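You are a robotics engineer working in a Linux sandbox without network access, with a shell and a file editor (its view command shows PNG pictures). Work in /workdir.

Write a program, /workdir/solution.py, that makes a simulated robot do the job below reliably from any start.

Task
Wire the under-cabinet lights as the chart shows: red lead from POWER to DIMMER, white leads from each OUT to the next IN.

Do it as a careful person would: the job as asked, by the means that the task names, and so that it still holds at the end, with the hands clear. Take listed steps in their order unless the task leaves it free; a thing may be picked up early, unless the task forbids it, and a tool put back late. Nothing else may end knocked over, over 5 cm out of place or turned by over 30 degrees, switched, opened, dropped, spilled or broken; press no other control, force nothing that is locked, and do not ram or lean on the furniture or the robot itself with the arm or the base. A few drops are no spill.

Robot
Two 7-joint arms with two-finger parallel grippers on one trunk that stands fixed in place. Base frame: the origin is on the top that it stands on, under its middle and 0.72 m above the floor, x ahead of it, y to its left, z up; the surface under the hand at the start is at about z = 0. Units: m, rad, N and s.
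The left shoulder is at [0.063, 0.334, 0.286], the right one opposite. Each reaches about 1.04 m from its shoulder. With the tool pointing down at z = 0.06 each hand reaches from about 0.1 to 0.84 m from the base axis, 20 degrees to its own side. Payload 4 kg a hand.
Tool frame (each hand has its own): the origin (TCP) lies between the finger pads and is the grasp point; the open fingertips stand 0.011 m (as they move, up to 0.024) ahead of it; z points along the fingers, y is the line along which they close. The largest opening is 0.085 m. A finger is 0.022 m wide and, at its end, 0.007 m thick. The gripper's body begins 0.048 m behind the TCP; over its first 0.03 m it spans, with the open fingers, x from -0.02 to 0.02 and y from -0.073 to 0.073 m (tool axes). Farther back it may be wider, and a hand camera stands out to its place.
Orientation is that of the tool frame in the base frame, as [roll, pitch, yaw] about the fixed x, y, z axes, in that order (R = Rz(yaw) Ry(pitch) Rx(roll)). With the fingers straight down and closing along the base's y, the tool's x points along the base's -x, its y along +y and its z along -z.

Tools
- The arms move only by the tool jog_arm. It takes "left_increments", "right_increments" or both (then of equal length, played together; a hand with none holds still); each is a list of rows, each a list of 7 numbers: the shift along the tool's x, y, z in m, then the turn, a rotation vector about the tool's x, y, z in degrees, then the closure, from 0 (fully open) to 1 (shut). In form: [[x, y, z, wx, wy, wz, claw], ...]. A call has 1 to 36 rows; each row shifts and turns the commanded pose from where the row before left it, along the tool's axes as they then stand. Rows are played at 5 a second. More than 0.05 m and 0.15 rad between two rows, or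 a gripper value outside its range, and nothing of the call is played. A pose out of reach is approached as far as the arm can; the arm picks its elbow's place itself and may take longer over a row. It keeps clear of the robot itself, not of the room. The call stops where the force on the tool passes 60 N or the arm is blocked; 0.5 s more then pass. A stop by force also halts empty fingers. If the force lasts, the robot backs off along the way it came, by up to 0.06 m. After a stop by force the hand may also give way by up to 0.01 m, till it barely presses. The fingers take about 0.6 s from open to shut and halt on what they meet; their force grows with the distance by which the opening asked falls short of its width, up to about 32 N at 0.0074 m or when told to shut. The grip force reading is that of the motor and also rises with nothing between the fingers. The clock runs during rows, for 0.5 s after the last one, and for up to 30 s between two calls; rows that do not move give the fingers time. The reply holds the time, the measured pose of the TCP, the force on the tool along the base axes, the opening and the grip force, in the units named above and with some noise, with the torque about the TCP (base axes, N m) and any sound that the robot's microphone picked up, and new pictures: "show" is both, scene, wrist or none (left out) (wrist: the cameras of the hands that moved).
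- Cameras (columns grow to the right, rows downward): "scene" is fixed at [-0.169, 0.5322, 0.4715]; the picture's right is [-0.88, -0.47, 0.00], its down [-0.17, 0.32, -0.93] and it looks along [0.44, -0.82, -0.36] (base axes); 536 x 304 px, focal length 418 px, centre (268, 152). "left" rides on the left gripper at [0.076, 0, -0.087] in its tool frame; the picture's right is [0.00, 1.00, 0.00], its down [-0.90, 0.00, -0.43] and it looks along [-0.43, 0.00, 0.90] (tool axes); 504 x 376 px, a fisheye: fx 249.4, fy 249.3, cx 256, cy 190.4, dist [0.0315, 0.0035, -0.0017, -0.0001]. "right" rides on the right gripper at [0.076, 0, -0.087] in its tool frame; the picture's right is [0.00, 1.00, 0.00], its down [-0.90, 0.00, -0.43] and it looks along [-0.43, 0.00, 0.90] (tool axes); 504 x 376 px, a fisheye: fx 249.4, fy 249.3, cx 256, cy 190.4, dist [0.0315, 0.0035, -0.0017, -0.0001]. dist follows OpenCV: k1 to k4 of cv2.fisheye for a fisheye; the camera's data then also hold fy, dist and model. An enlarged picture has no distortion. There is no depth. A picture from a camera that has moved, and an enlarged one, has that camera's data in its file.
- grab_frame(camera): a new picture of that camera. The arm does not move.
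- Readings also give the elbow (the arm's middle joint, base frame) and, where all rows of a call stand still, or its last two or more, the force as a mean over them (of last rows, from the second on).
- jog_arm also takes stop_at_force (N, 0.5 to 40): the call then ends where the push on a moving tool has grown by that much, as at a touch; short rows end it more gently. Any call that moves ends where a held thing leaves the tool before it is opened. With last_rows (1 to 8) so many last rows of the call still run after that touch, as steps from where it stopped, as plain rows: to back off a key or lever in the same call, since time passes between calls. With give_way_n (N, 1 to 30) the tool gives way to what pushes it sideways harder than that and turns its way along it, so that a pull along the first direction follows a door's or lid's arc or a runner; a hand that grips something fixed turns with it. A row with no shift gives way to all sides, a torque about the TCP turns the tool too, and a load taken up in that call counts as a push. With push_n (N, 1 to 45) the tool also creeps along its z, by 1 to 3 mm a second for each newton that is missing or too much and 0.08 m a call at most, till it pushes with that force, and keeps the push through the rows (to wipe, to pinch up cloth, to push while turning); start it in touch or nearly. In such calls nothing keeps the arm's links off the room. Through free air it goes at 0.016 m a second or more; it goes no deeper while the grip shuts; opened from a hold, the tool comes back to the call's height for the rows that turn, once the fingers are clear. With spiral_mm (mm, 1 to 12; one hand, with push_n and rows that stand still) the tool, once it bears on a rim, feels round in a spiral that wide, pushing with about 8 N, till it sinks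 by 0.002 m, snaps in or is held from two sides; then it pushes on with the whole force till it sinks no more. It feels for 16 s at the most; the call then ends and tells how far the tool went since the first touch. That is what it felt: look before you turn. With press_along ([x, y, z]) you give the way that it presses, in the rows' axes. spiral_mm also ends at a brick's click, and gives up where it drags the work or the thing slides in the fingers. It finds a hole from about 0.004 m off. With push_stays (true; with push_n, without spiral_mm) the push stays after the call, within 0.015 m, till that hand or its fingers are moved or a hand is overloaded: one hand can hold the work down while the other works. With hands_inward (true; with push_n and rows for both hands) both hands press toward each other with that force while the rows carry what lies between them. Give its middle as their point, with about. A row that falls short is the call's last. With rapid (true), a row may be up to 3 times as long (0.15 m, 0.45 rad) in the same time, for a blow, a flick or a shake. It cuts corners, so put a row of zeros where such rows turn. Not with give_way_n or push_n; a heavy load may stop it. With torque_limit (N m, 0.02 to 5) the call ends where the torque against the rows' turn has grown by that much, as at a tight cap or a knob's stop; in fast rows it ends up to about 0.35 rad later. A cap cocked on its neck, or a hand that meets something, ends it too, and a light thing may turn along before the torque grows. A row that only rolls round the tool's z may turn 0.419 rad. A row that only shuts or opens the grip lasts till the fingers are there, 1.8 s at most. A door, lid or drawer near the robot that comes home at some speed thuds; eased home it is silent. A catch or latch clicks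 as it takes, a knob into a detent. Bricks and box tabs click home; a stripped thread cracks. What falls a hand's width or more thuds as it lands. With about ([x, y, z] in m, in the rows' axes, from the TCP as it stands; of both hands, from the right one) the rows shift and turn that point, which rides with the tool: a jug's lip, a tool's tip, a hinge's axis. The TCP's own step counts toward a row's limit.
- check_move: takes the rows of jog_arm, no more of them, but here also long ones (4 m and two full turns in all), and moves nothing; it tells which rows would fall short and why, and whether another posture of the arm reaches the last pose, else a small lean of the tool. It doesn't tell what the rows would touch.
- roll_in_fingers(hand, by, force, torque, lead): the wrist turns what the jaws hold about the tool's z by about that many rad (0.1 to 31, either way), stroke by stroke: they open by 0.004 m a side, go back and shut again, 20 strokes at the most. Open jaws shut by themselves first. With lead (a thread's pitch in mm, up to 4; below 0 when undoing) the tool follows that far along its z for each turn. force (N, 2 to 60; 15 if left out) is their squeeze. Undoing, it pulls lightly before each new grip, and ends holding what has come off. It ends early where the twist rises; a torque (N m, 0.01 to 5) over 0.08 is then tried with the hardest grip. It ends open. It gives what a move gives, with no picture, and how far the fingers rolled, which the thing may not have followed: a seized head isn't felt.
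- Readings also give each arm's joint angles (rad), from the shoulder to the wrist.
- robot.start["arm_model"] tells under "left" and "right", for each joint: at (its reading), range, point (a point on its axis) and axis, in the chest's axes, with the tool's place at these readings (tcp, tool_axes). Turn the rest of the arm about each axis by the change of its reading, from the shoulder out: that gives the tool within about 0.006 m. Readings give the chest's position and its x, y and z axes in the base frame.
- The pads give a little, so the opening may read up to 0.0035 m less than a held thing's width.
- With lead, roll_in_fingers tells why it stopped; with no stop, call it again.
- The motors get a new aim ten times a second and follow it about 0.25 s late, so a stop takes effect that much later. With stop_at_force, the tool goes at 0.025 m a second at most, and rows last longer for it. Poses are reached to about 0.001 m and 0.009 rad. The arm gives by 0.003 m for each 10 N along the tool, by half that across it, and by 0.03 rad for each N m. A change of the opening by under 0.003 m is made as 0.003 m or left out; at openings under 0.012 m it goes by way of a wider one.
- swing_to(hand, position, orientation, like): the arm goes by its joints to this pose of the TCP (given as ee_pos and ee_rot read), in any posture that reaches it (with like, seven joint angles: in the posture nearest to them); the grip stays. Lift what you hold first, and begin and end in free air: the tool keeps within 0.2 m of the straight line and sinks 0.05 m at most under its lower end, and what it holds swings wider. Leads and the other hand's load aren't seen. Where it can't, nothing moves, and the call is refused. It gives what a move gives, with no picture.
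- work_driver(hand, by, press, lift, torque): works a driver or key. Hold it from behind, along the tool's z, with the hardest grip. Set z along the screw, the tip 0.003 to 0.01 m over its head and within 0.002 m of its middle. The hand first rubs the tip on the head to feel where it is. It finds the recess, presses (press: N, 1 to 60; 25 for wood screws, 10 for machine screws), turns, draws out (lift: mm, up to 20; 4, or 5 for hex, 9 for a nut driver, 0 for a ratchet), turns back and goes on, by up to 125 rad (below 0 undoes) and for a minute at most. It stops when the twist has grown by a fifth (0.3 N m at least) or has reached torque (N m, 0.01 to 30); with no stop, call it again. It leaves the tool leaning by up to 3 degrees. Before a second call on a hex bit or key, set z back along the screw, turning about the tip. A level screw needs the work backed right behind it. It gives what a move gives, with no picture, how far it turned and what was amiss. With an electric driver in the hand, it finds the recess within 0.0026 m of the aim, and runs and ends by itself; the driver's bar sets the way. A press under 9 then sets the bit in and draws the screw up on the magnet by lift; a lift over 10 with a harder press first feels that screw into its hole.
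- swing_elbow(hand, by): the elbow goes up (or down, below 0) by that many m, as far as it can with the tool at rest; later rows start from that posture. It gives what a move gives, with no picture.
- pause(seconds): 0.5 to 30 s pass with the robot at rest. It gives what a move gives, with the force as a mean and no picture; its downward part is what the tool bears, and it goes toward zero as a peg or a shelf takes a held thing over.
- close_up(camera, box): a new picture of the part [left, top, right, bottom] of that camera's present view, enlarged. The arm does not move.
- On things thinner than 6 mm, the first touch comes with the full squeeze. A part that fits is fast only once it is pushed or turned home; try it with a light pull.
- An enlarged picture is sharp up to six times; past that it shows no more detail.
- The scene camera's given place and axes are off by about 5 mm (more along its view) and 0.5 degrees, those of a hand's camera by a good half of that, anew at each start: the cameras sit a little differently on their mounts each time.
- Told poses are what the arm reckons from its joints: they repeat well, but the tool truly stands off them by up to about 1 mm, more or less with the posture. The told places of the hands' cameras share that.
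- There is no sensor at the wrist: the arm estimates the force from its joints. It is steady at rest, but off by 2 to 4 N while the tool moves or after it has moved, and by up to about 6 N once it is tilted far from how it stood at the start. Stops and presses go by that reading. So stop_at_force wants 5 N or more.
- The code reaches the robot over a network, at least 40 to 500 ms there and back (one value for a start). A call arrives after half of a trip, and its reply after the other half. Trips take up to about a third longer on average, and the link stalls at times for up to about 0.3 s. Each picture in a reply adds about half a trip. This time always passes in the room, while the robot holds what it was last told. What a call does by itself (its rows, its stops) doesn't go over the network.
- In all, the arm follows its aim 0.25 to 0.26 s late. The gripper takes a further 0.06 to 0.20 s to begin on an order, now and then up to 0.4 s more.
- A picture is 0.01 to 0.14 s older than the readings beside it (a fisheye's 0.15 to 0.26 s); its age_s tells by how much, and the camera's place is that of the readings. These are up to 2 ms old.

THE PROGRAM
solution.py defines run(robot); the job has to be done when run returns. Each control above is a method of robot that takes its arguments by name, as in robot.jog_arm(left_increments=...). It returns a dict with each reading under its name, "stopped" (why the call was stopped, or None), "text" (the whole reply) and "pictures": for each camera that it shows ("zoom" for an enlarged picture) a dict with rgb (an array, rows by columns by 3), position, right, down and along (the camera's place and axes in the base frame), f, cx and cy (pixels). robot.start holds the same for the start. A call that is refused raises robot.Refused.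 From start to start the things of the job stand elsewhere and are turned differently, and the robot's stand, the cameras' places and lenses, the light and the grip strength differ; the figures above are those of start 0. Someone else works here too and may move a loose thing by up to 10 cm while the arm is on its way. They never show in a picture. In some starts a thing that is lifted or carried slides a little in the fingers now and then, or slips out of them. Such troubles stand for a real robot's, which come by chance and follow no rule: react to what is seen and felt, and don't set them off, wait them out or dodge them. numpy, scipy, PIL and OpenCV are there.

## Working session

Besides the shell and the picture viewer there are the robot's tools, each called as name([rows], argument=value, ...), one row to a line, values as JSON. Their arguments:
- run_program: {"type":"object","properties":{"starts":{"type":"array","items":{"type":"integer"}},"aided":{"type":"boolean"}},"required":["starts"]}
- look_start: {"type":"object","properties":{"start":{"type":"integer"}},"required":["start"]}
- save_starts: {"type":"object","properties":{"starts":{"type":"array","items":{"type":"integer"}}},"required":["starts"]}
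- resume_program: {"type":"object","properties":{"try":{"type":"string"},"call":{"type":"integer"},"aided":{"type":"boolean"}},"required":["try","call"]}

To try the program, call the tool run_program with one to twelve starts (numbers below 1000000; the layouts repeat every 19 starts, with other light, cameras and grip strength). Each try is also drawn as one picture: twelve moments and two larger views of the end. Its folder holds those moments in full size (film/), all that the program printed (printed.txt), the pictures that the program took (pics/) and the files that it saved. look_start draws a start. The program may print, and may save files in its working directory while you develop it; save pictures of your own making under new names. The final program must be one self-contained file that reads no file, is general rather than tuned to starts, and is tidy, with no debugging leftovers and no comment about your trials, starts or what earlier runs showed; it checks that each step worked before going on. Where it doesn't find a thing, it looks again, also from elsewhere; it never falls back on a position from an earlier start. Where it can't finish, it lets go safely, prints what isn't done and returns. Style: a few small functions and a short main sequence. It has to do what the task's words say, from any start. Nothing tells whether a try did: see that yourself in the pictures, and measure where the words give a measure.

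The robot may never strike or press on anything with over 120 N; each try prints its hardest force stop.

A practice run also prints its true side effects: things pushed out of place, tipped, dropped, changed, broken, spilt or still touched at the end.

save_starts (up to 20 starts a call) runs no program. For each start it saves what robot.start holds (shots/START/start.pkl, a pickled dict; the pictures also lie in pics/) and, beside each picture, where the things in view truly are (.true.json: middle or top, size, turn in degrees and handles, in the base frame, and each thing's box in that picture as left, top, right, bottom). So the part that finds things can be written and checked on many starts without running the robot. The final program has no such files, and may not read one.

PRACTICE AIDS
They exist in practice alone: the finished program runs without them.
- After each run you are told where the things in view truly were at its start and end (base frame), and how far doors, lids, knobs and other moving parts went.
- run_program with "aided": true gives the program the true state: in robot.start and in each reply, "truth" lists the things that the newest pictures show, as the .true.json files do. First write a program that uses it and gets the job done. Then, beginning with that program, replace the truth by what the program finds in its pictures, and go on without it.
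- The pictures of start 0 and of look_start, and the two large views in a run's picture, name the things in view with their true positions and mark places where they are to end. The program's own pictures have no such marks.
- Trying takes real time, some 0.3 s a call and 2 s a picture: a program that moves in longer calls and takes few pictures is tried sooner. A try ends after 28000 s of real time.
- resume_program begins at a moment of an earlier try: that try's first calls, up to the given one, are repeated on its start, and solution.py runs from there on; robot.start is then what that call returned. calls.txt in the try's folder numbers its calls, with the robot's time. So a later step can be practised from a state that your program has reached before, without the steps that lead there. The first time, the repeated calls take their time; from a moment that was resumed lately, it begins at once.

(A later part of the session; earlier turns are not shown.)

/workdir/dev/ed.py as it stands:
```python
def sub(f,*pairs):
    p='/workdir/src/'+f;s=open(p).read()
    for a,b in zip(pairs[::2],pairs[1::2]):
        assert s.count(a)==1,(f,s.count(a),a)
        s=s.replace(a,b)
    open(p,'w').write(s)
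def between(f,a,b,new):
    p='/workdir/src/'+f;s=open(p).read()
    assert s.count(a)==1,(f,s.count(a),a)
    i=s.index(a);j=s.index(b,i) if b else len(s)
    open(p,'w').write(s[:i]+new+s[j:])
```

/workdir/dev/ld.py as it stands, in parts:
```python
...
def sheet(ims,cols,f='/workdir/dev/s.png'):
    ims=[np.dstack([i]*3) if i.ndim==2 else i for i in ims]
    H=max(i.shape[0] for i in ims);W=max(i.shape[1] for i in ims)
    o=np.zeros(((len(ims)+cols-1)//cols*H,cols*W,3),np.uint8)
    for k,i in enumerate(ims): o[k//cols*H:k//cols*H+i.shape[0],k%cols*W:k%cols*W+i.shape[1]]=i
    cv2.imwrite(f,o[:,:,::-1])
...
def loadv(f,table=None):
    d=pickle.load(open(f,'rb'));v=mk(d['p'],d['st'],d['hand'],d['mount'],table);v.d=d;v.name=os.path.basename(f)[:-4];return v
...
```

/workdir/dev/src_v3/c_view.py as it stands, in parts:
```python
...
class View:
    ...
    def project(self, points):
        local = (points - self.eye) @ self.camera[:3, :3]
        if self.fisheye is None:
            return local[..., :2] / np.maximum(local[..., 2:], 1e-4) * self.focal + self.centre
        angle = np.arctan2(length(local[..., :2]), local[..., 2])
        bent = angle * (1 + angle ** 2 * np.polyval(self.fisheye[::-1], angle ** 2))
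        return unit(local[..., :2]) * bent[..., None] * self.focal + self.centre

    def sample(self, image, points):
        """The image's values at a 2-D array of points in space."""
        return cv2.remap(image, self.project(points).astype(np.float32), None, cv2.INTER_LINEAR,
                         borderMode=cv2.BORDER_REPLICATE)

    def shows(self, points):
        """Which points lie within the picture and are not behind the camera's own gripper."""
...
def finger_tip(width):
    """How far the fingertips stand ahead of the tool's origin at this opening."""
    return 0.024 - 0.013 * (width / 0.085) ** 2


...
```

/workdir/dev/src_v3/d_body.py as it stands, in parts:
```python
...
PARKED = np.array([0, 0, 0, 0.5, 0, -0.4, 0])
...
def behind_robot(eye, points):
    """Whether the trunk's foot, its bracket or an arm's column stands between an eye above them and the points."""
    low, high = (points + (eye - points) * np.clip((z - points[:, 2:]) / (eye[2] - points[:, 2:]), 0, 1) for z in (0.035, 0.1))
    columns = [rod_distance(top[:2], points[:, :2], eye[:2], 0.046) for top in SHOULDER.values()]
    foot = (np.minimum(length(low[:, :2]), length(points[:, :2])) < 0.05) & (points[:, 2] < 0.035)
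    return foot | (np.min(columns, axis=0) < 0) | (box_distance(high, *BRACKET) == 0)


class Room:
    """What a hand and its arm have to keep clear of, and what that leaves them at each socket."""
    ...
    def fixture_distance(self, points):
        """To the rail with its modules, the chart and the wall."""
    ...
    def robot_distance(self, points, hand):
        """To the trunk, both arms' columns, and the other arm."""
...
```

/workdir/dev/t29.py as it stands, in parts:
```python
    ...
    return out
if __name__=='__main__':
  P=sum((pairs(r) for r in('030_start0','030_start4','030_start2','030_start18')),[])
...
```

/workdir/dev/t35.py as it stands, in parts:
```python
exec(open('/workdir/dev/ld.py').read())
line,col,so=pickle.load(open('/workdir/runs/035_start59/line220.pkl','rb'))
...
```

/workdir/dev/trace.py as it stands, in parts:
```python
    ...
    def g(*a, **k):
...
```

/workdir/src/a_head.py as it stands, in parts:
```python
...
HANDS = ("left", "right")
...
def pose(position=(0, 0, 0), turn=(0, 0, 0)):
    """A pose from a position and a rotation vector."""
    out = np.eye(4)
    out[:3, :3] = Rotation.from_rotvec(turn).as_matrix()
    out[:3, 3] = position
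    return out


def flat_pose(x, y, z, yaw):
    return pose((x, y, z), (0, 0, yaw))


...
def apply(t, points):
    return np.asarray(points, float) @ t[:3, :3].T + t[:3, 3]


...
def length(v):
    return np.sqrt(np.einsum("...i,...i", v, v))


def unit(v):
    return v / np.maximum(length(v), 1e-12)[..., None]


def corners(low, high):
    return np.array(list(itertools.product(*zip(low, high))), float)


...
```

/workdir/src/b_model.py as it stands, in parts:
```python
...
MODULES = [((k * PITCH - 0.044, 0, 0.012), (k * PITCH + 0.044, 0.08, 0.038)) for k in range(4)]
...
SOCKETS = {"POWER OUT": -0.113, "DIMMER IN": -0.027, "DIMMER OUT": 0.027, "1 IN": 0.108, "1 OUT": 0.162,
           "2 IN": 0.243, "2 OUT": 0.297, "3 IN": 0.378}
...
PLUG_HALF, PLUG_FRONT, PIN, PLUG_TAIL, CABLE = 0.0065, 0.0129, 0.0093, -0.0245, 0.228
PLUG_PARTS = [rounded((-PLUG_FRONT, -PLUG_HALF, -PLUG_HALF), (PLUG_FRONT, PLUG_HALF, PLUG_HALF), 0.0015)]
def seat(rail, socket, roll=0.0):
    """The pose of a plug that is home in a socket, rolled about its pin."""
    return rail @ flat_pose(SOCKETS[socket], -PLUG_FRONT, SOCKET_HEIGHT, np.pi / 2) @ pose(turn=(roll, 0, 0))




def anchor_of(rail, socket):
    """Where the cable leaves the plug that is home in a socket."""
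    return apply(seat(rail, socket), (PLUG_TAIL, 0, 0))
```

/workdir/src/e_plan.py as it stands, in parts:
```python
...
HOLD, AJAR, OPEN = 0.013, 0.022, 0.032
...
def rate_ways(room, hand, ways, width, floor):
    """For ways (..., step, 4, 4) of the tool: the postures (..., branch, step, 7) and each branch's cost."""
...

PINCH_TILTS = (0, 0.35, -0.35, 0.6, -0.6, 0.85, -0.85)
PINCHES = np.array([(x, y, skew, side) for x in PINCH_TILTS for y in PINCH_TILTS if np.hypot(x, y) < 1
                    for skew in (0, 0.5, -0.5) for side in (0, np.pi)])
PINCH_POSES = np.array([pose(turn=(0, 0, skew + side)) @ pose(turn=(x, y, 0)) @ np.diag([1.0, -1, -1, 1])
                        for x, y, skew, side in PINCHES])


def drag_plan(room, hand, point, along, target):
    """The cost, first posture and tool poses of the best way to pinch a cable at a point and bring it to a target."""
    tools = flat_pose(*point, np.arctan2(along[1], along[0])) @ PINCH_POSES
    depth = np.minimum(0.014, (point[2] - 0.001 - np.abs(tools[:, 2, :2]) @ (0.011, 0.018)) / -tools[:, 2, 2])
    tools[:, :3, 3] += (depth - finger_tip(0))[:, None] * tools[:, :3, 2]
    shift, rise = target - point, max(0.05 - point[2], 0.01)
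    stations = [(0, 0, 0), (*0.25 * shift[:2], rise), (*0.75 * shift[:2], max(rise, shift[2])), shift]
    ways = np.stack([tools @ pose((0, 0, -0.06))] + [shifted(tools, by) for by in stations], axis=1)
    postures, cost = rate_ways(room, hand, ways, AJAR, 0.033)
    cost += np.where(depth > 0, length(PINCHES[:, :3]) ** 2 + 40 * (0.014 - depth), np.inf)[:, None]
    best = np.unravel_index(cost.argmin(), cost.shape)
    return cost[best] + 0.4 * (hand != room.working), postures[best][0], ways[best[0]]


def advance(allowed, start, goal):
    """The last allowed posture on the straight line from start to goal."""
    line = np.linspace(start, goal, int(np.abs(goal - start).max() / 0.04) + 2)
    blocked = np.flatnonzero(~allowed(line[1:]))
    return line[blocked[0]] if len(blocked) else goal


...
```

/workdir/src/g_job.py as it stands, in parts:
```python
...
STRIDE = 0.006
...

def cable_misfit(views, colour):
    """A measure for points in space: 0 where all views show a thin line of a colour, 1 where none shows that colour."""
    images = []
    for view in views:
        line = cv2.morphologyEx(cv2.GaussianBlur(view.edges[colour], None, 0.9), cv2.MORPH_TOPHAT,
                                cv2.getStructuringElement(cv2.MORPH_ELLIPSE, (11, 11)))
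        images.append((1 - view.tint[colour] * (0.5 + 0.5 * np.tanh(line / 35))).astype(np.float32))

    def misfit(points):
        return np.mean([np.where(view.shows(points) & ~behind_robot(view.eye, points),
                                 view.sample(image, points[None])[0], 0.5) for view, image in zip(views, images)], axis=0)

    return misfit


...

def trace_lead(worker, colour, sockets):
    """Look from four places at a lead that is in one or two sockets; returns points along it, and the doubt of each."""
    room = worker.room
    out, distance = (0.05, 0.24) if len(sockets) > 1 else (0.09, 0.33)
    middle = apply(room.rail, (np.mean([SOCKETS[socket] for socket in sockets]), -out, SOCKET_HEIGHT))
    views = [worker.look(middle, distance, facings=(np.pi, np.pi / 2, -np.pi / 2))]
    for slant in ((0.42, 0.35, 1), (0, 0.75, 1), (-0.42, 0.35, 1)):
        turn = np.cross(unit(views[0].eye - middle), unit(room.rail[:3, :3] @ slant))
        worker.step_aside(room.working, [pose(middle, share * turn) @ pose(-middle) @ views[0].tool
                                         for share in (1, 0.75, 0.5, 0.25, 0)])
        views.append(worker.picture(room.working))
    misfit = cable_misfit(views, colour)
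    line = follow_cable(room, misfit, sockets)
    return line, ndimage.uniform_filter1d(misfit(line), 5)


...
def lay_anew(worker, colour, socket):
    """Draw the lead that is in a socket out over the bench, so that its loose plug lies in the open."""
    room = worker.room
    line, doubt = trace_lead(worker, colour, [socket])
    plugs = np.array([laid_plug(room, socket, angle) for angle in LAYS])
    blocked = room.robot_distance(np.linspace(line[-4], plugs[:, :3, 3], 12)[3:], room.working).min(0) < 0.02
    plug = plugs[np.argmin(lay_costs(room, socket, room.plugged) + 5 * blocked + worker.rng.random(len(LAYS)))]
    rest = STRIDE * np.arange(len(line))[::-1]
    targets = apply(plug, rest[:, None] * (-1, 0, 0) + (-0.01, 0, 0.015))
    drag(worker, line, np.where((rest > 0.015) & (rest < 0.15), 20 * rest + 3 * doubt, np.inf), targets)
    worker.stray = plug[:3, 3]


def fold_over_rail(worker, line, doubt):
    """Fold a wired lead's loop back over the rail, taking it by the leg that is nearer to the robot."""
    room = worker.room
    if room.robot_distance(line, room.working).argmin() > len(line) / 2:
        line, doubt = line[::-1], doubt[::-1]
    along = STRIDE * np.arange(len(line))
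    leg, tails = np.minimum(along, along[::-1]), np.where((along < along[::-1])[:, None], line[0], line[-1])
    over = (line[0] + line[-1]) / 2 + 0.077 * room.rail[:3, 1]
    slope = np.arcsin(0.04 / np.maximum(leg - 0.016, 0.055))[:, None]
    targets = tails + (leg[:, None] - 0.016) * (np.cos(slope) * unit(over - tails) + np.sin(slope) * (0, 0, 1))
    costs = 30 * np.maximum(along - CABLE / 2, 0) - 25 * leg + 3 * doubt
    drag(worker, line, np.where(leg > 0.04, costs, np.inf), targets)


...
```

```bash
cd /workdir && cat > /tmp/e4.py <<'EOF'
exec(open('/workdir/dev/ed.py').read())
between('e_plan.py','PINCH_TILTS =','def advance(','''PINCH_TILTS = (0, 0.35, -0.35, 0.6, -0.6, 0.85, -0.85)
PINCHES = np.array([(x, y, skew, side, depth) for x in PINCH_TILTS for y in PINCH_TILTS if np.hypot(x, y) < 1
                    for skew in (0, 0.45, -0.45, 0.8, -0.8) for side in (0, np.pi) for depth in (0.014, 0.004)])
PINCH_POSES = np.array([pose(turn=(0, 0, skew + side)) @ pose(turn=(x, y, 0)) @ np.diag([1.0, -1, -1, 1])
                        for x, y, skew, side, _ in PINCHES])


def drag_plan(room, hand, point, along, target):
    """The cost, first posture and tool poses of the best way to pinch a cable at a point and bring it over a target."""
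    tools = flat_pose(*point, np.arctan2(along[1], along[0])) @ PINCH_POSES
    corner, down = np.abs(tools[:, 2, :2]) @ (0.011, 0.018), -tools[:, 2, 2]
    depth = np.minimum(PINCHES[:, 4], (point[2] - 0.001 - corner) / down)
    tools[:, :3, 3] += (depth - finger_tip(0))[:, None] * tools[:, :3, 2]
    extra = np.where(depth > 0, length(PINCHES[:, :3]) ** 2 + 60 * (0.014 - depth), np.inf)
    ways = np.stack([tools @ pose((0, 0, -0.06))] + [tools] * 4, axis=1)
    ways[:, 2:, :2, 3] += np.outer((0.25, 0.75, 1), (target - point)[:2])
    rise = target[2] + corner + depth * down - point[2]
    ways[:, 2:, 2, 3] += np.maximum(rise[:, None], (max(0.05 - point[2], 0.005),) * 2 + (-1,))
    keep = np.argsort(extra + rate_ways(room, hand, ways[:, 1:2], AJAR, 0.033)[1].min(1))[:80]
    postures, cost = rate_ways(room, hand, ways[keep], AJAR, 0.033)
    cost += extra[keep, None] + 0.4 * (hand != room.working)
    best = np.unravel_index(cost.argmin(), cost.shape)
    return cost[best], postures[best][0], ways[keep[best[0]]]


''')
sub('g_job.py',"slope = np.arcsin(0.04 / np.maximum(leg - 0.016, 0.055))","slope = np.arcsin(0.028 / np.maximum(leg - 0.024, 0.05))",
"targets = tails + (leg[:, None] - 0.016) *","targets = tails + (leg[:, None] - 0.024) *",
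"(-0.01, 0, 0.015))","(-0.01, 0, 0.003))")
between('g_job.py','def cable_misfit(','def trace_lead(','''def cable_image(room, view, colour):
    """An image that is 0 on thin lines of a colour, about 0.5 on modules, plugs and patches of it, and 1 elsewhere."""
    level = np.log(cv2.GaussianBlur(view.edges[colour], None, 0.9) + 25)
    line = np.tanh(cv2.morphologyEx(level, cv2.MORPH_TOPHAT, cv2.getStructuringElement(cv2.MORPH_ELLIPSE, (11, 11))) / 0.25)
    solids = [apply(seat(room.rail, socket), PLUG_PARTS[0][0] * 1.3) for socket in room.plugged]
    solids += [apply(room.rail, corners(*box)) for box in MODULES if colour == "white"]
    for solid in solids:
        hull = cv2.convexHull(np.round(view.project(solid)).astype(np.int32))
        cv2.polylines(cv2.fillConvexPoly(line, hull, 0), [hull], True, 0, 5)
    return (1 - np.sqrt(view.tint[colour]) * (0.5 + 0.5 * line)).astype(np.float32)


def cable_misfit(room, views, colour):
    """A measure for points in space: 0 where all views show a cable, 0.5 where none can tell, 1 where none shows one."""
    images = [cable_image(room, view, colour) for view in views]

    def misfit(points):
        return np.mean([np.where(view.shows(points) & ~behind_robot(view.eye, points),
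                                 view.sample(image, points[None])[0], 0.5) for view, image in zip(views, images)], axis=0)

    return misfit


def overlap(points, lines):
    """From 0 to 1, how far each point runs into its line."""
    return np.clip(2 - length(lines - points[..., None, :]).min(-1, initial=1) / 0.003, 0, 1)


def feel_along(room, misfit, socket):
    """A beam search in space along the cable of the plug in a socket; yields lines and their costs at each stride."""
    rng = np.random.default_rng(0)
    lines, ahead, costs = anchor_of(room.rail, socket)[None, None], -room.rail[None, :3, 1], np.zeros(1)
    for _ in range(round(CABLE / STRIDE)):
        parent = np.repeat(np.arange(len(lines)), 20000 // len(lines))
        turned = unit(ahead[parent] + rng.normal(size=(len(parent), 3)) * rng.uniform(0.1, 0.5, (len(parent), 1)))
        points = lines[parent, -1] + STRIDE * turned
        inside = ((room.fixture_distance(points) <= 0) | (room.robot_distance(points, room.working) < -0.03)
                  | (points[:, 2] < 0.001))
        bend = length(turned - ahead[parent]) ** 2
        total = costs[parent] + misfit(points) + 0.3 * bend * (1 + bend) + 2 * inside + overlap(points, lines[parent, :-1])
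        order = np.argsort(total)
        cells = np.round(points[order] / 0.003) @ (1, 2e3, 4e6)
        best = order[np.sort(np.unique(cells, return_index=True)[1])[:700]]
        lines, ahead, costs = np.hstack([lines[parent[best]], points[best, None]]), turned[best], total[best]
        yield lines, costs


def follow_cable(room, misfit, sockets):
    """Points along the cable of a lead that is in one socket, or in two, where the searches from both have to meet."""
    beams = [list(feel_along(room, misfit, socket)) for socket in sockets]
    if len(beams) == 1:
        return beams[0][-1][0][0]
    joined = []
    for (out, out_costs), (back, back_costs) in zip(beams[0], beams[1][::-1]):
        apart = cdist(out[:, -1], back[:, -2]) + cdist(out[:, -2], back[:, -1])
        total = out_costs[:, None] + back_costs + 200 * apart
        i, j = np.unravel_index(total.argmin(), total.shape)
        twice = overlap(out[i, :-2], back[j, :-2]).sum()
        joined.append((total[i, j] + twice, np.vstack([out[i, :-1], back[j, -2::-1]])))
    return min(joined, key=lambda line: line[0])[1]


''')
sub('g_job.py',"misfit = cable_misfit(views, colour)","misfit = cable_misfit(room, views, colour)")
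EOF
python /tmp/e4.py; cat > dev/t36.py <<'EOF'
# retrace all saved traces; results in /tmp/re.pkl
exec(open('/workdir/dev/ld.py').read())
from multiprocessing import Pool
import time
def load(f):
    line,col,so=pickle.load(open(f,'rb'));n=int(f[-7:-4])
    vs=[loadv(g) for g in [g for g in sorted(glob.glob(os.path.dirname(f)+'/v*.pkl')) if int(g[-7:-4])<=n][-4:]]
    room=Room(vs[0].d['rail'],{h:PARKED for h in HANDS});room.chart=vs[0].d['chart'];room.working=vs[0].hand;room.plugged=vs[0].d['plugged']
    return line,col,so,vs,room
def one(f):
    line,col,so,vs,room=load(f);t=time.time()
    m=cable_misfit(room,vs,col);new=follow_cable(room,m,so)
    return f,new,cdist(new,line).min(1).max(),room.robot_distance(line,'left').min(),room.robot_distance(new,'left').min(),m(new).mean(),length(np.diff(new,axis=0)).max(),time.time()-t,col
def show(items,S=250,V=(0,2)):
    ims=[]
    for f,new in items:
        line,col,so,vs,room=load(f)
        for k in V:
            v=vs[k];K=S/(230 if len(so)>1 else 330);im=cv2.resize(v.rgb.astype(np.uint8),None,fx=K,fy=K,interpolation=cv2.INTER_CUBIC)
            for u in (v.project(new)+0.5)*K-0.5: cv2.circle(im,tuple(np.round(u).astype(int).tolist()),1,(0,130,0) if col=='white' else (0,255,255),-1)
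            c=(v.project(apply(room.rail,(np.mean([SOCKETS[x] for x in so]),-0.035,0.03)))*K).astype(int);im=np.pad(im,((S,S),(S,S),(0,0)))
            im=np.ascontiguousarray(im[c[1]+S//2:c[1]+S//2+S,c[0]+S//2:c[0]+S//2+S])
            cv2.putText(im,f"{f.split('start')[1].replace('/line',':')[:-4]} {room.robot_distance(new,'left').min()*1e3:.1f}",(3,14),0,0.5,(255,255,0),2);ims.append(im)
    sheet(ims,6)
if __name__=='__main__':
    cv2.setNumThreads(1)
    fs=[f for p in sys.argv[1:] for f in sorted(glob.glob(f'/workdir/runs/{p}*/line*.pkl')) if len(pickle.load(open(f,'rb'))[2])==2]
    R=Pool(2).map(one,fs);pickle.dump(R,open('/tmp/re.pkl','wb'))
    print(len(R),'cpu',np.mean([r[7] for r in R]).round(1),'misfit',np.percentile([r[5] for r in R],[5,25,50,75,95,100]).round(2))
    D=[r for r in R if r[2]>0.012]
    for r in D: print(r[0][18:],r[8],f"diff {r[2]*1e3:.0f} gap {r[3]*1e3:.1f}->{r[4]*1e3:.1f} misfit {r[5]:.2f} step {r[6]*1e3:.0f}")
    show([r[:2] for r in sorted(D,key=lambda r:-abs(r[3]-r[4]))[:12]])
EOF
time OMP_NUM_THREADS=1 python dev/t36.py 034 035
```

```text
90 cpu 3.1 misfit [0.01 0.03 0.08 0.15 0.25 0.29]
start40/line246.pkl white diff 96 gap 18.1->-7.5 misfit 0.24 step 75
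start40/line529.pkl white diff 37 gap 20.9->-8.1 misfit 0.18 step 98
start56/line150.pkl red diff 16 gap -12.0->-26.7 misfit 0.25 step 11
start56/line177.pkl red diff 19 gap -1.9->-5.3 misfit 0.26 step 12
start26/line375.pkl red diff 13 gap 17.5->14.9 misfit 0.10 step 6
start75/line139.pkl red diff 27 gap -11.4->-29.9 misfit 0.27 step 24
start75/line164.pkl red diff 26 gap -11.9->-27.2 misfit 0.25 step 6
start75/line191.pkl red diff 18 gap -11.4->-4.3 misfit 0.27 step 6
start75/line208.pkl red diff 19 gap -11.8->-12.6 misfit 0.29 step 12
start75/line418.pkl white diff 31 gap 19.5->-2.2 misfit 0.24 step 8
start75/line543.pkl white diff 50 gap 37.0->18.8 misfit 0.21 step 6
start78/line664.pkl white diff 18 gap 51.1->51.0 misfit 0.01 step 6
start94/line536.pkl white diff 15 gap 19.9->18.5 misfit 0.08 step 6
real	2m34.314s
user	4m37.835s
sys	0m8.320s
```

View /workdir/dev/s.png

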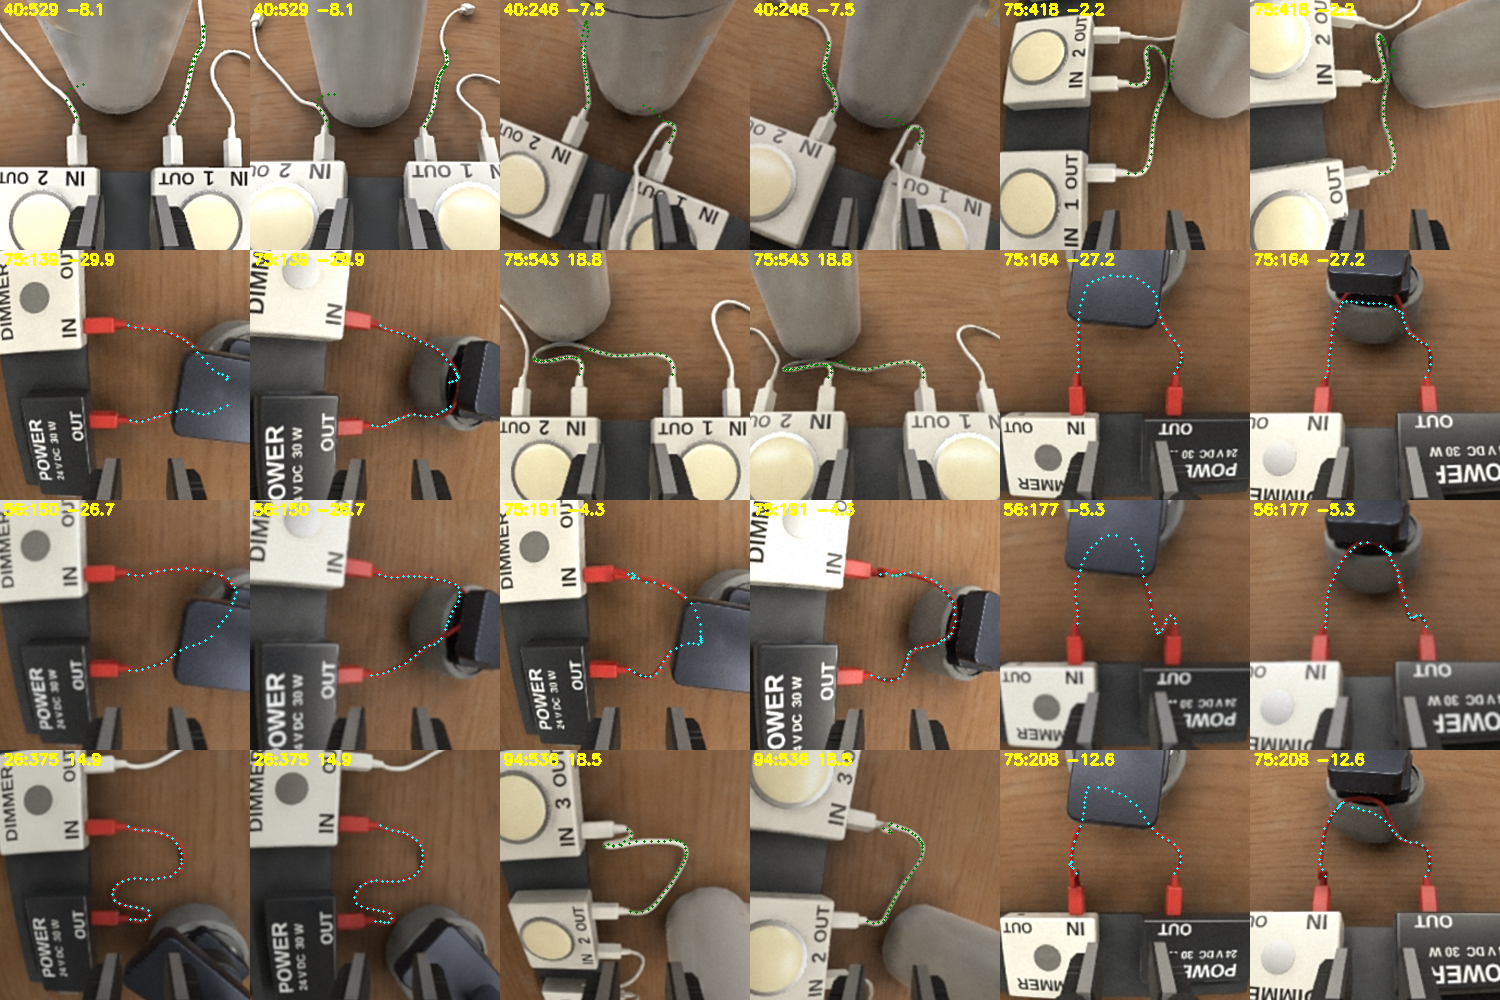

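```bash
cd /workdir && wc -l src/*.py && cat src/a_head.py src/b_model.py src/c_view.py
```

```text
   72 src/a_head.py
   30 src/b_model.py
  239 src/c_view.py
  156 src/d_body.py
  282 src/e_plan.py
  239 src/f_robot.py
  504 src/g_job.py
 1522 total
"""Wire the under-cabinet lights: red lead POWER -> DIMMER, white leads from each OUT to the next IN.

Poses are 4 x 4 matrices in the base frame.
Rail frame: origin on the table under the middle of the dimmer's front, x toward light 3, y into the sockets.
Plug frame: origin in the middle of its body, x toward the pin, z up when it lies flat.
Chart frame: origin in the middle of its front foot, x along the foot, y toward its back.
"""
import itertools
from dataclasses import dataclass

import cv2
import numpy as np
from scipy import ndimage
from scipy.optimize import least_squares
from scipy.spatial.distance import cdist
from scipy.spatial.transform import Rotation

HANDS = ("left", "right")

# ---------------------------------------------------------------- geometry


def pose(position=(0, 0, 0), turn=(0, 0, 0)):
    """A pose from a position and a rotation vector."""
    out = np.eye(4)
    out[:3, :3] = Rotation.from_rotvec(turn).as_matrix()
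    out[:3, 3] = position
    return out


def flat_pose(x, y, z, yaw):
    return pose((x, y, z), (0, 0, yaw))


def unpose(t):
    """The position and rotation vector of a pose, as six numbers."""
    return np.r_[t[:3, 3], Rotation.from_matrix(t[:3, :3]).as_rotvec()]


def inverse(t):
    return np.linalg.inv(t)


def apply(t, points):
    return np.asarray(points, float) @ t[:3, :3].T + t[:3, 3]


def heading(t):
    return np.arctan2(t[..., 1, 0], t[..., 0, 0])


def wrap(angle):
    return (angle + np.pi) % (2 * np.pi) - np.pi


def length(v):
    return np.sqrt(np.einsum("...i,...i", v, v))


def unit(v):
    return v / np.maximum(length(v), 1e-12)[..., None]


def corners(low, high):
    return np.array(list(itertools.product(*zip(low, high))), float)


def rounded(low, high, radius):
    """A convex part: a box with rounded edges, as inner corners and a radius."""
    return corners(np.add(low, radius), np.subtract(high, radius)), radius


# ---------------------------------------------------------------- the things of the job

PITCH = 0.135
MODULES = [((k * PITCH - 0.044, 0, 0.012), (k * PITCH + 0.044, 0.08, 0.038)) for k in range(4)]
MODULE_PARTS = [rounded(low, high, 0.002) for low, high in MODULES]
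RAIL_BOXES = MODULES + [((-0.198, 0, 0.012), (-0.086, 0.062, 0.042)), ((-0.223, 0, 0), (0.493, 0.086, 0.012)),
                        ((0.1, 0.018, 0.03), (0.44, 0.078, 0.044))]
BENCH = ((-0.51, -0.335), (0.79, 0.545))  # in the frame of the rail that is screwed to it; the wall is at its back
CHART_WIDTH, CHART_LEAN, CHART_DEPTH, CHART_HEIGHT = 0.42, 0.143, 0.193, 0.265

SOCKET_HEIGHT = 0.0254
SOCKETS = {"POWER OUT": -0.113, "DIMMER IN": -0.027, "DIMMER OUT": 0.027, "1 IN": 0.108, "1 OUT": 0.162,
           "2 IN": 0.243, "2 OUT": 0.297, "3 IN": 0.378}
WIRING = [("red", "POWER OUT", "DIMMER IN"), ("white", "DIMMER OUT", "1 IN"), ("white", "1 OUT", "2 IN"),
          ("white", "2 OUT", "3 IN")]

PLUG_HALF, PLUG_FRONT, PIN, PLUG_TAIL, CABLE = 0.0065, 0.0129, 0.0093, -0.0245, 0.228
PLUG_PARTS = [rounded((-PLUG_FRONT, -PLUG_HALF, -PLUG_HALF), (PLUG_FRONT, PLUG_HALF, PLUG_HALF), 0.0015)]


def seat(rail, socket, roll=0.0):
    """The pose of a plug that is home in a socket, rolled about its pin."""
    return rail @ flat_pose(SOCKETS[socket], -PLUG_FRONT, SOCKET_HEIGHT, np.pi / 2) @ pose(turn=(roll, 0, 0))




def anchor_of(rail, socket):
    """Where the cable leaves the plug that is home in a socket."""
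    return apply(seat(rail, socket), (PLUG_TAIL, 0, 0))
# ---------------------------------------------------------------- pictures


class View:
    """A picture, its camera's pose and lens, and the pose and opening of the hand that took it."""

    def __init__(self, picture, tool, width, correction, table=None):
        self.rgb = picture["rgb"].astype(np.float32)
        told = np.eye(4)
        told[:3] = np.column_stack([picture[key] for key in ("right", "down", "along", "position")])
        self.tool, self.width = tool, width
        self.shift = tool @ correction @ inverse(tool)
        self.camera = self.shift @ told
        self.eye = self.camera[:3, 3]
        self.focal = np.array([picture["f"], picture.get("fy", picture["f"])])
        self.centre = np.array([picture["cx"], picture["cy"]])
        self.fisheye = picture["dist"] if picture.get("model") == "fisheye" else None
        self.table = table_colour(self) if table is None else table
        red, green, blue = np.moveaxis(np.log(self.rgb + 8) - self.table, 2, 0)
        self.tint = {"white": np.clip(np.minimum(blue, 1.5 * green + 0.3) / 0.9, 0, 1),
                     "red": np.clip((red - green) / 0.7, 0, 1) * (red > -0.6)}
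        self.edges = {"white": self.rgb[..., 2].copy(), "red": 100 * np.maximum(red - green, 0) * np.minimum(np.exp(red + 0.7), 1)}

    def project(self, points):
        local = (points - self.eye) @ self.camera[:3, :3]
        if self.fisheye is None:
            return local[..., :2] / np.maximum(local[..., 2:], 1e-4) * self.focal + self.centre
        angle = np.arctan2(length(local[..., :2]), local[..., 2])
        bent = angle * (1 + angle ** 2 * np.polyval(self.fisheye[::-1], angle ** 2))
        return unit(local[..., :2]) * bent[..., None] * self.focal + self.centre

    def sample(self, image, points):
        """The image's values at a 2-D array of points in space."""
        return cv2.remap(image, self.project(points).astype(np.float32), None, cv2.INTER_LINEAR,
                         borderMode=cv2.BORDER_REPLICATE)

    def shows(self, points):
        """Which points lie within the picture and are not behind the camera's own gripper."""
        pixel = self.project(points)
        seen = np.all((pixel > 2) & (pixel < np.subtract(self.rgb.shape[1::-1], 3)), axis=-1)
        if self.fisheye is not None:
            seen &= length(pixel - self.centre) < 262
        eye, local = apply(inverse(self.tool), self.eye), apply(inverse(self.tool), points)
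        for x in (-0.012, 0.0, 0.012, 0.021):
            share = (eye[0] - x) / np.maximum(eye[0] - local[..., 0], 1e-6)
            y, z = (eye[k] + share * (local[..., k] - eye[k]) for k in (1, 2))
            out = np.abs(y) - self.width / 2
            tip = finger_tip(self.width)
            finger = (x < 0.02) & (z < tip + 0.002) & (out > -0.001) & (out < 0.016)
            linkage = (z < tip - 0.034) & (out > -0.003 + 0.9 * (z - tip + 0.04)) & (np.abs(y) < 0.08)
            seen &= ~((share < 1) & (finger | linkage))
        return seen


def finger_tip(width):
    """How far the fingertips stand ahead of the tool's origin at this opening."""
    return 0.024 - 0.013 * (width / 0.085) ** 2


class Grid:
    """Evenly spaced points on a level plane; rows run along the frame's y, columns along its x."""

    def __init__(self, frame, low, high, step, z):
        self.frame, self.low, self.step, self.z = frame, np.array(low), step, z
        columns, rows = np.meshgrid(*(np.arange(int((b - a) / step)) for a, b in zip(low, high)))
        self.points = self.place(np.dstack([columns, rows]))

    def place(self, cells):
        flat = self.low + np.asarray(cells) * self.step
        return apply(self.frame, np.concatenate([flat, np.full_like(flat[..., :1], self.z)], axis=-1))


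def table_colour(view):
    """The logarithm of the commonest warm colour under the camera."""
    around = Grid(flat_pose(*view.eye[:2], 0, 0), (-1, -1), (1, 1), 0.03, 0).points
    around = view.eye * (1, 1, 0) + (around - view.eye * (1, 1, 0)) * min(0.4, 1.5 * view.eye[2])
    seen = view.shows(around)
    logs = np.log((view.sample(view.rgb, around)[seen] if seen.sum() > 50 else view.rgb[::8, ::8].reshape(-1, 3)) + 8)
    near = length(logs[:, None] - logs[None, ::5]) < 0.15
    warm = logs[:, 0] - logs[:, 2] >= np.percentile(logs[:, 0] - logs[:, 2], 60)
    return np.median(logs[near[:, np.argmax(near[warm].sum(0))]], axis=0).astype(np.float32)


def overhead(views, colour, grid):
    """From -1 to 1, whether the views show that colour at the grid's points; 0 where none shows the point."""
    seen = np.array([view.shows(grid.points) for view in views])
    layers = np.array([2 * view.sample(view.tint[colour], grid.points) - 1 for view in views])
    return ((seen * layers).sum(0) / np.maximum(seen.sum(0), 1)).astype(np.float32)


def match_pattern(image, grid, pattern, reach, yaws, count=1):
    """The best (score, level pose) pairs at which pattern(x, y), with weights from -1 to 1, matches an image."""
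    cells = int(reach / grid.step)
    x, y = np.meshgrid(*[np.arange(-cells, cells + 1) * grid.step] * 2)
    best, best_yaw = np.full(image.shape, -1.0), np.zeros(image.shape)
    for yaw in yaws:
        weights = pattern(x * np.cos(yaw) + y * np.sin(yaw), y * np.cos(yaw) - x * np.sin(yaw)).astype(np.float32)
        score = cv2.filter2D(image, -1, weights / np.abs(weights).sum(), borderType=cv2.BORDER_CONSTANT)
        best_yaw[score > best] = yaw
        best = np.maximum(best, score)
    rows, columns = np.nonzero(best == ndimage.maximum_filter(best, int(0.6 * cells) * 2 + 1))
    peaks = sorted(zip(best[rows, columns], rows, columns), reverse=True)[:count]
    return [(score, flat_pose(*grid.place((column, row))[:2], 0, best_yaw[row, column] + heading(grid.frame)))
            for score, row, column in peaks]


def outline(parts, eye, spacing):
    """Points on the silhouette of convex parts as seen from eye, and the outward normals there."""
    points, normals = [], []
    for vertices, radius in parts:
        along = unit(vertices.mean(0) - eye)
        across = np.linalg.svd(along[None])[2][1:]
        flat = (vertices - eye) @ across.T / ((vertices - eye) @ along)[:, None]
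        hull = vertices[cv2.convexHull((flat * 1e3).astype(np.float32), returnPoints=False)[:, 0]]
        for a, b in zip(hull, np.roll(hull, -1, axis=0)):
            count = int(length(b - a) / spacing + 0.5)
            normal = unit(np.cross(a - eye, b - a))
            normal *= np.sign(normal @ (a - vertices.mean(0)))
            points += [a + (b - a) * (k + 0.5) / count + radius * normal for k in range(count)]
            normals += [normal] * count
    return np.reshape(points, (-1, 3)), np.reshape(normals, (-1, 3))


def edge_offsets(view, colour, parts, place, reach, spacing):
    """For each visible point of a thing's silhouette: how it moves with the thing's pose, how far out from it the
    picture falls most steeply, by which share it falls there, and the size of a pixel."""
    local, outward = outline(parts, apply(inverse(place), view.eye), spacing)
    points, normals = apply(place, local), outward @ place[:3, :3].T
    pixel = length(points - view.eye) / view.focal[0]
    offsets = np.arange(-30, 31) * np.maximum(0.5 * pixel, reach / 25)[:, None]
    profile = view.sample(view.edges[colour], points[:, None] + offsets[..., None] * normals[:, None])
    fall = -ndimage.gaussian_filter1d(profile, 1.5, axis=1, order=1)
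    share = fall / (ndimage.gaussian_filter1d(profile, 2.5, axis=1) + 20)
    peak = np.argmax(share * (np.abs(offsets) <= np.maximum(reach, 2 * pixel)[:, None]), axis=1)
    window = np.maximum(fall, 0) ** 2 * (np.abs(np.arange(61) - peak[:, None] + 0.5) < 4) + 1e-9
    return np.column_stack([outward, np.cross(local, outward), (window * offsets).sum(1) / window.sum(1),
                            4 * share[np.arange(len(peak)), peak], pixel])[view.shows(points)]


def fit_outline(views, colour, parts, guess, leeway, reaches, spacing):
    """Move a thing's pose until its silhouettes lie on the edges in the views.

    leeway holds the standard deviations of the guess along and about the thing's own axes.
    Returns the pose, its information matrix and the share of the visible silhouettes that was matched.
    """
    found, prior = guess, np.diag(1 / np.square(leeway))
    information, matched = np.zeros((6, 6)), 0.0
    for reach in reaches:
        edges = np.vstack([edge_offsets(view, colour, parts, found, reach, spacing) for view in views])
        if len(edges) < 8:
            return guess, np.zeros((6, 6)), 0.0
        rows, offset, sharp, noise = edges[:, :6], edges[:, 6], edges[:, 7] > 0.12, 0.5 * edges[:, 8] + 1e-4
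        moved, change = unpose(inverse(guess) @ found), np.zeros(6)
        for tolerance in reach * np.array([1, 0.5, 0.3, 0.2, 0.15]):
            miss = (offset - rows @ change) / np.maximum(tolerance, noise)
            weight = sharp / (1 + miss ** 2) ** 2 / noise ** 2 / 4
            information = rows.T * weight @ rows
            change = np.linalg.solve(information + prior, rows.T * weight @ offset - prior @ moved)
        found = found @ pose(change[:3], change[3:])
        matched = np.mean(sharp & (np.abs(offset - rows @ change) < 2 * noise))
    return found, information, matched


def fit_plug(views, colour, spot):
    """The pose of the plug seen near a spot, which its lead may hold tilted or off the bench; or None."""
    rise = (views[0].eye - spot[:3, 3]) / (views[0].eye[2] - spot[2, 3])
    reaches = (0.004, 0.002, 0.001, 0.001)
    flat = fit_outline(views, colour, PLUG_PARTS, spot, (0.005, 0.005, 0.0003, 0.01, 0.01, 0.2), reaches, 0.0012)
    free = max((fit_outline(views, colour, PLUG_PARTS, pose(height * rise) @ spot @ pose(turn=(0, pitch, 0)),
                            (0.005, 0.005, 0.005, 0.2, 0.3, 0.2), reaches, 0.0012)
                for height, pitch in ((0, 0), (0.004, 0.4), (0.004, -0.3), (0.014, 0.4), (0.026, 0.4))),
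               key=lambda fit: fit[2])
    if flat[2] > 0.45 and (flat[2] > free[2] or (abs(free[0][2, 0]) < 0.07 and free[0][2, 3] < PLUG_HALF + 0.0025)):
        return flat_pose(*flat[0][:2, 3], PLUG_HALF, heading(flat[0]))
    if free[2] > 0.45:
        return flat_pose(*free[0][:3, 3], heading(free[0])) @ pose(turn=(0, -np.arcsin(free[0][2, 0]), 0))
    return None


def rail_pattern(x, y):
    """Four white tops with darker gaps and borders."""
    x = x + 1.5 * PITCH
    index = np.clip(np.round(x / PITCH), 0, 3)
    beside, behind = np.abs(x - index * PITCH), np.abs(y)
    top = (beside < 0.04) & (behind < 0.037)
    gap = (beside > 0.052) & (beside < 0.12) & (behind < 0.037)
    border = (beside < 0.07) & (behind > 0.047) & (behind < 0.057)
    return top * 1.0 - gap * 1.0 - border * 0.5


def bare_share(views, grid):
    """The share of a grid's points at which the views show the table's warm colour."""
    logs = np.vstack([np.log(v.sample(v.rgb, grid.points)[v.shows(grid.points)] + 8) - v.table for v in views])
    return np.mean(logs[:, 0] - logs[:, 2] > -0.3) if len(logs) > 100 else 0.4


def find_rail(views):
    """The rail's rough pose, or None; the black power supply marks its first end."""
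    grid = Grid(np.eye(4), (-0.3, -0.9), (1.2, 0.9), 0.006, 0.038)
    (score, middle), = match_pattern(overhead(views, "white", grid), grid, rail_pattern, 0.33,
                                     np.radians(np.arange(0, 180, 2)))
    choices = [middle @ flat_pose(0, 0, 0, yaw) @ pose((-1.5 * PITCH, -0.04, 0)) for yaw in (0, np.pi)]
    bare = [bare_share(views, Grid(rail, (-0.19, 0.012), (-0.08, 0.072), 0.004, 0.012)) for rail in choices]
    return choices[int(np.argmin(bare))] if score > 0.55 and min(bare) < min(0.15, max(bare) - 0.12) else None


def chart_pattern(x, y):
    """The chart's front foot: white behind it, table before it and past its ends."""
    along = np.abs(x) - CHART_WIDTH / 2
    sheet = (along < 0) & (y > 0.002) & (y < 0.014)
    before = (along < 0.04) & (y < -0.002) & (y > -0.014)
    past = (along > 0.006) & (along < 0.04) & (y >= -0.002) & (y < 0.01)
    return sheet * 1.0 - before - past


def find_chart(views, rail):
    """The score and pose of the best place for the chart on the bench behind the rail."""
    grid = Grid(rail, (-0.45, 0.1), (0.75, 0.5), 0.003, 0)
    return match_pattern(overhead(views, "white", grid), grid, chart_pattern, 0.255,
                         np.radians(np.arange(-30, 31)))[0]


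def plug_pattern(x, y):
    """A plug's body and tail, with bare table beside them and past the pin."""
    y = np.abs(y)
    body = (np.abs(x) < 0.011) & (y < 0.0055)
    tail = (x < -0.013) & (x > -0.03) & (y < 0.002)
    beside = (np.abs(x) < 0.012) & (y > 0.0105) & (y < 0.0135)
    shoulders = (np.abs(x) > 0.018) & (np.abs(x) < 0.025) & (y > 0.006) & (y < 0.01)
    ahead = (x > 0.026) & (x < 0.033) & (y < 0.006)
    return body + 1.5 * tail - 1.0 * beside - shoulders - ahead


def spot_plugs(view, colour, room, middle, reach):
    """(score, rough pose) of what looks like a plug lying on the bench near a point."""
    grid = Grid(flat_pose(*middle[:2], 0, heading(room.rail)), -np.array(reach), reach, 0.001, PLUG_HALF)
    found = match_pattern(overhead([view], colour, grid), grid, plug_pattern, 0.035,
                          np.radians(np.arange(0, 360, 7.5)), 12)
    return [(score, plug @ pose((0, 0, PLUG_HALF))) for score, plug in found if score > 0.45]
```

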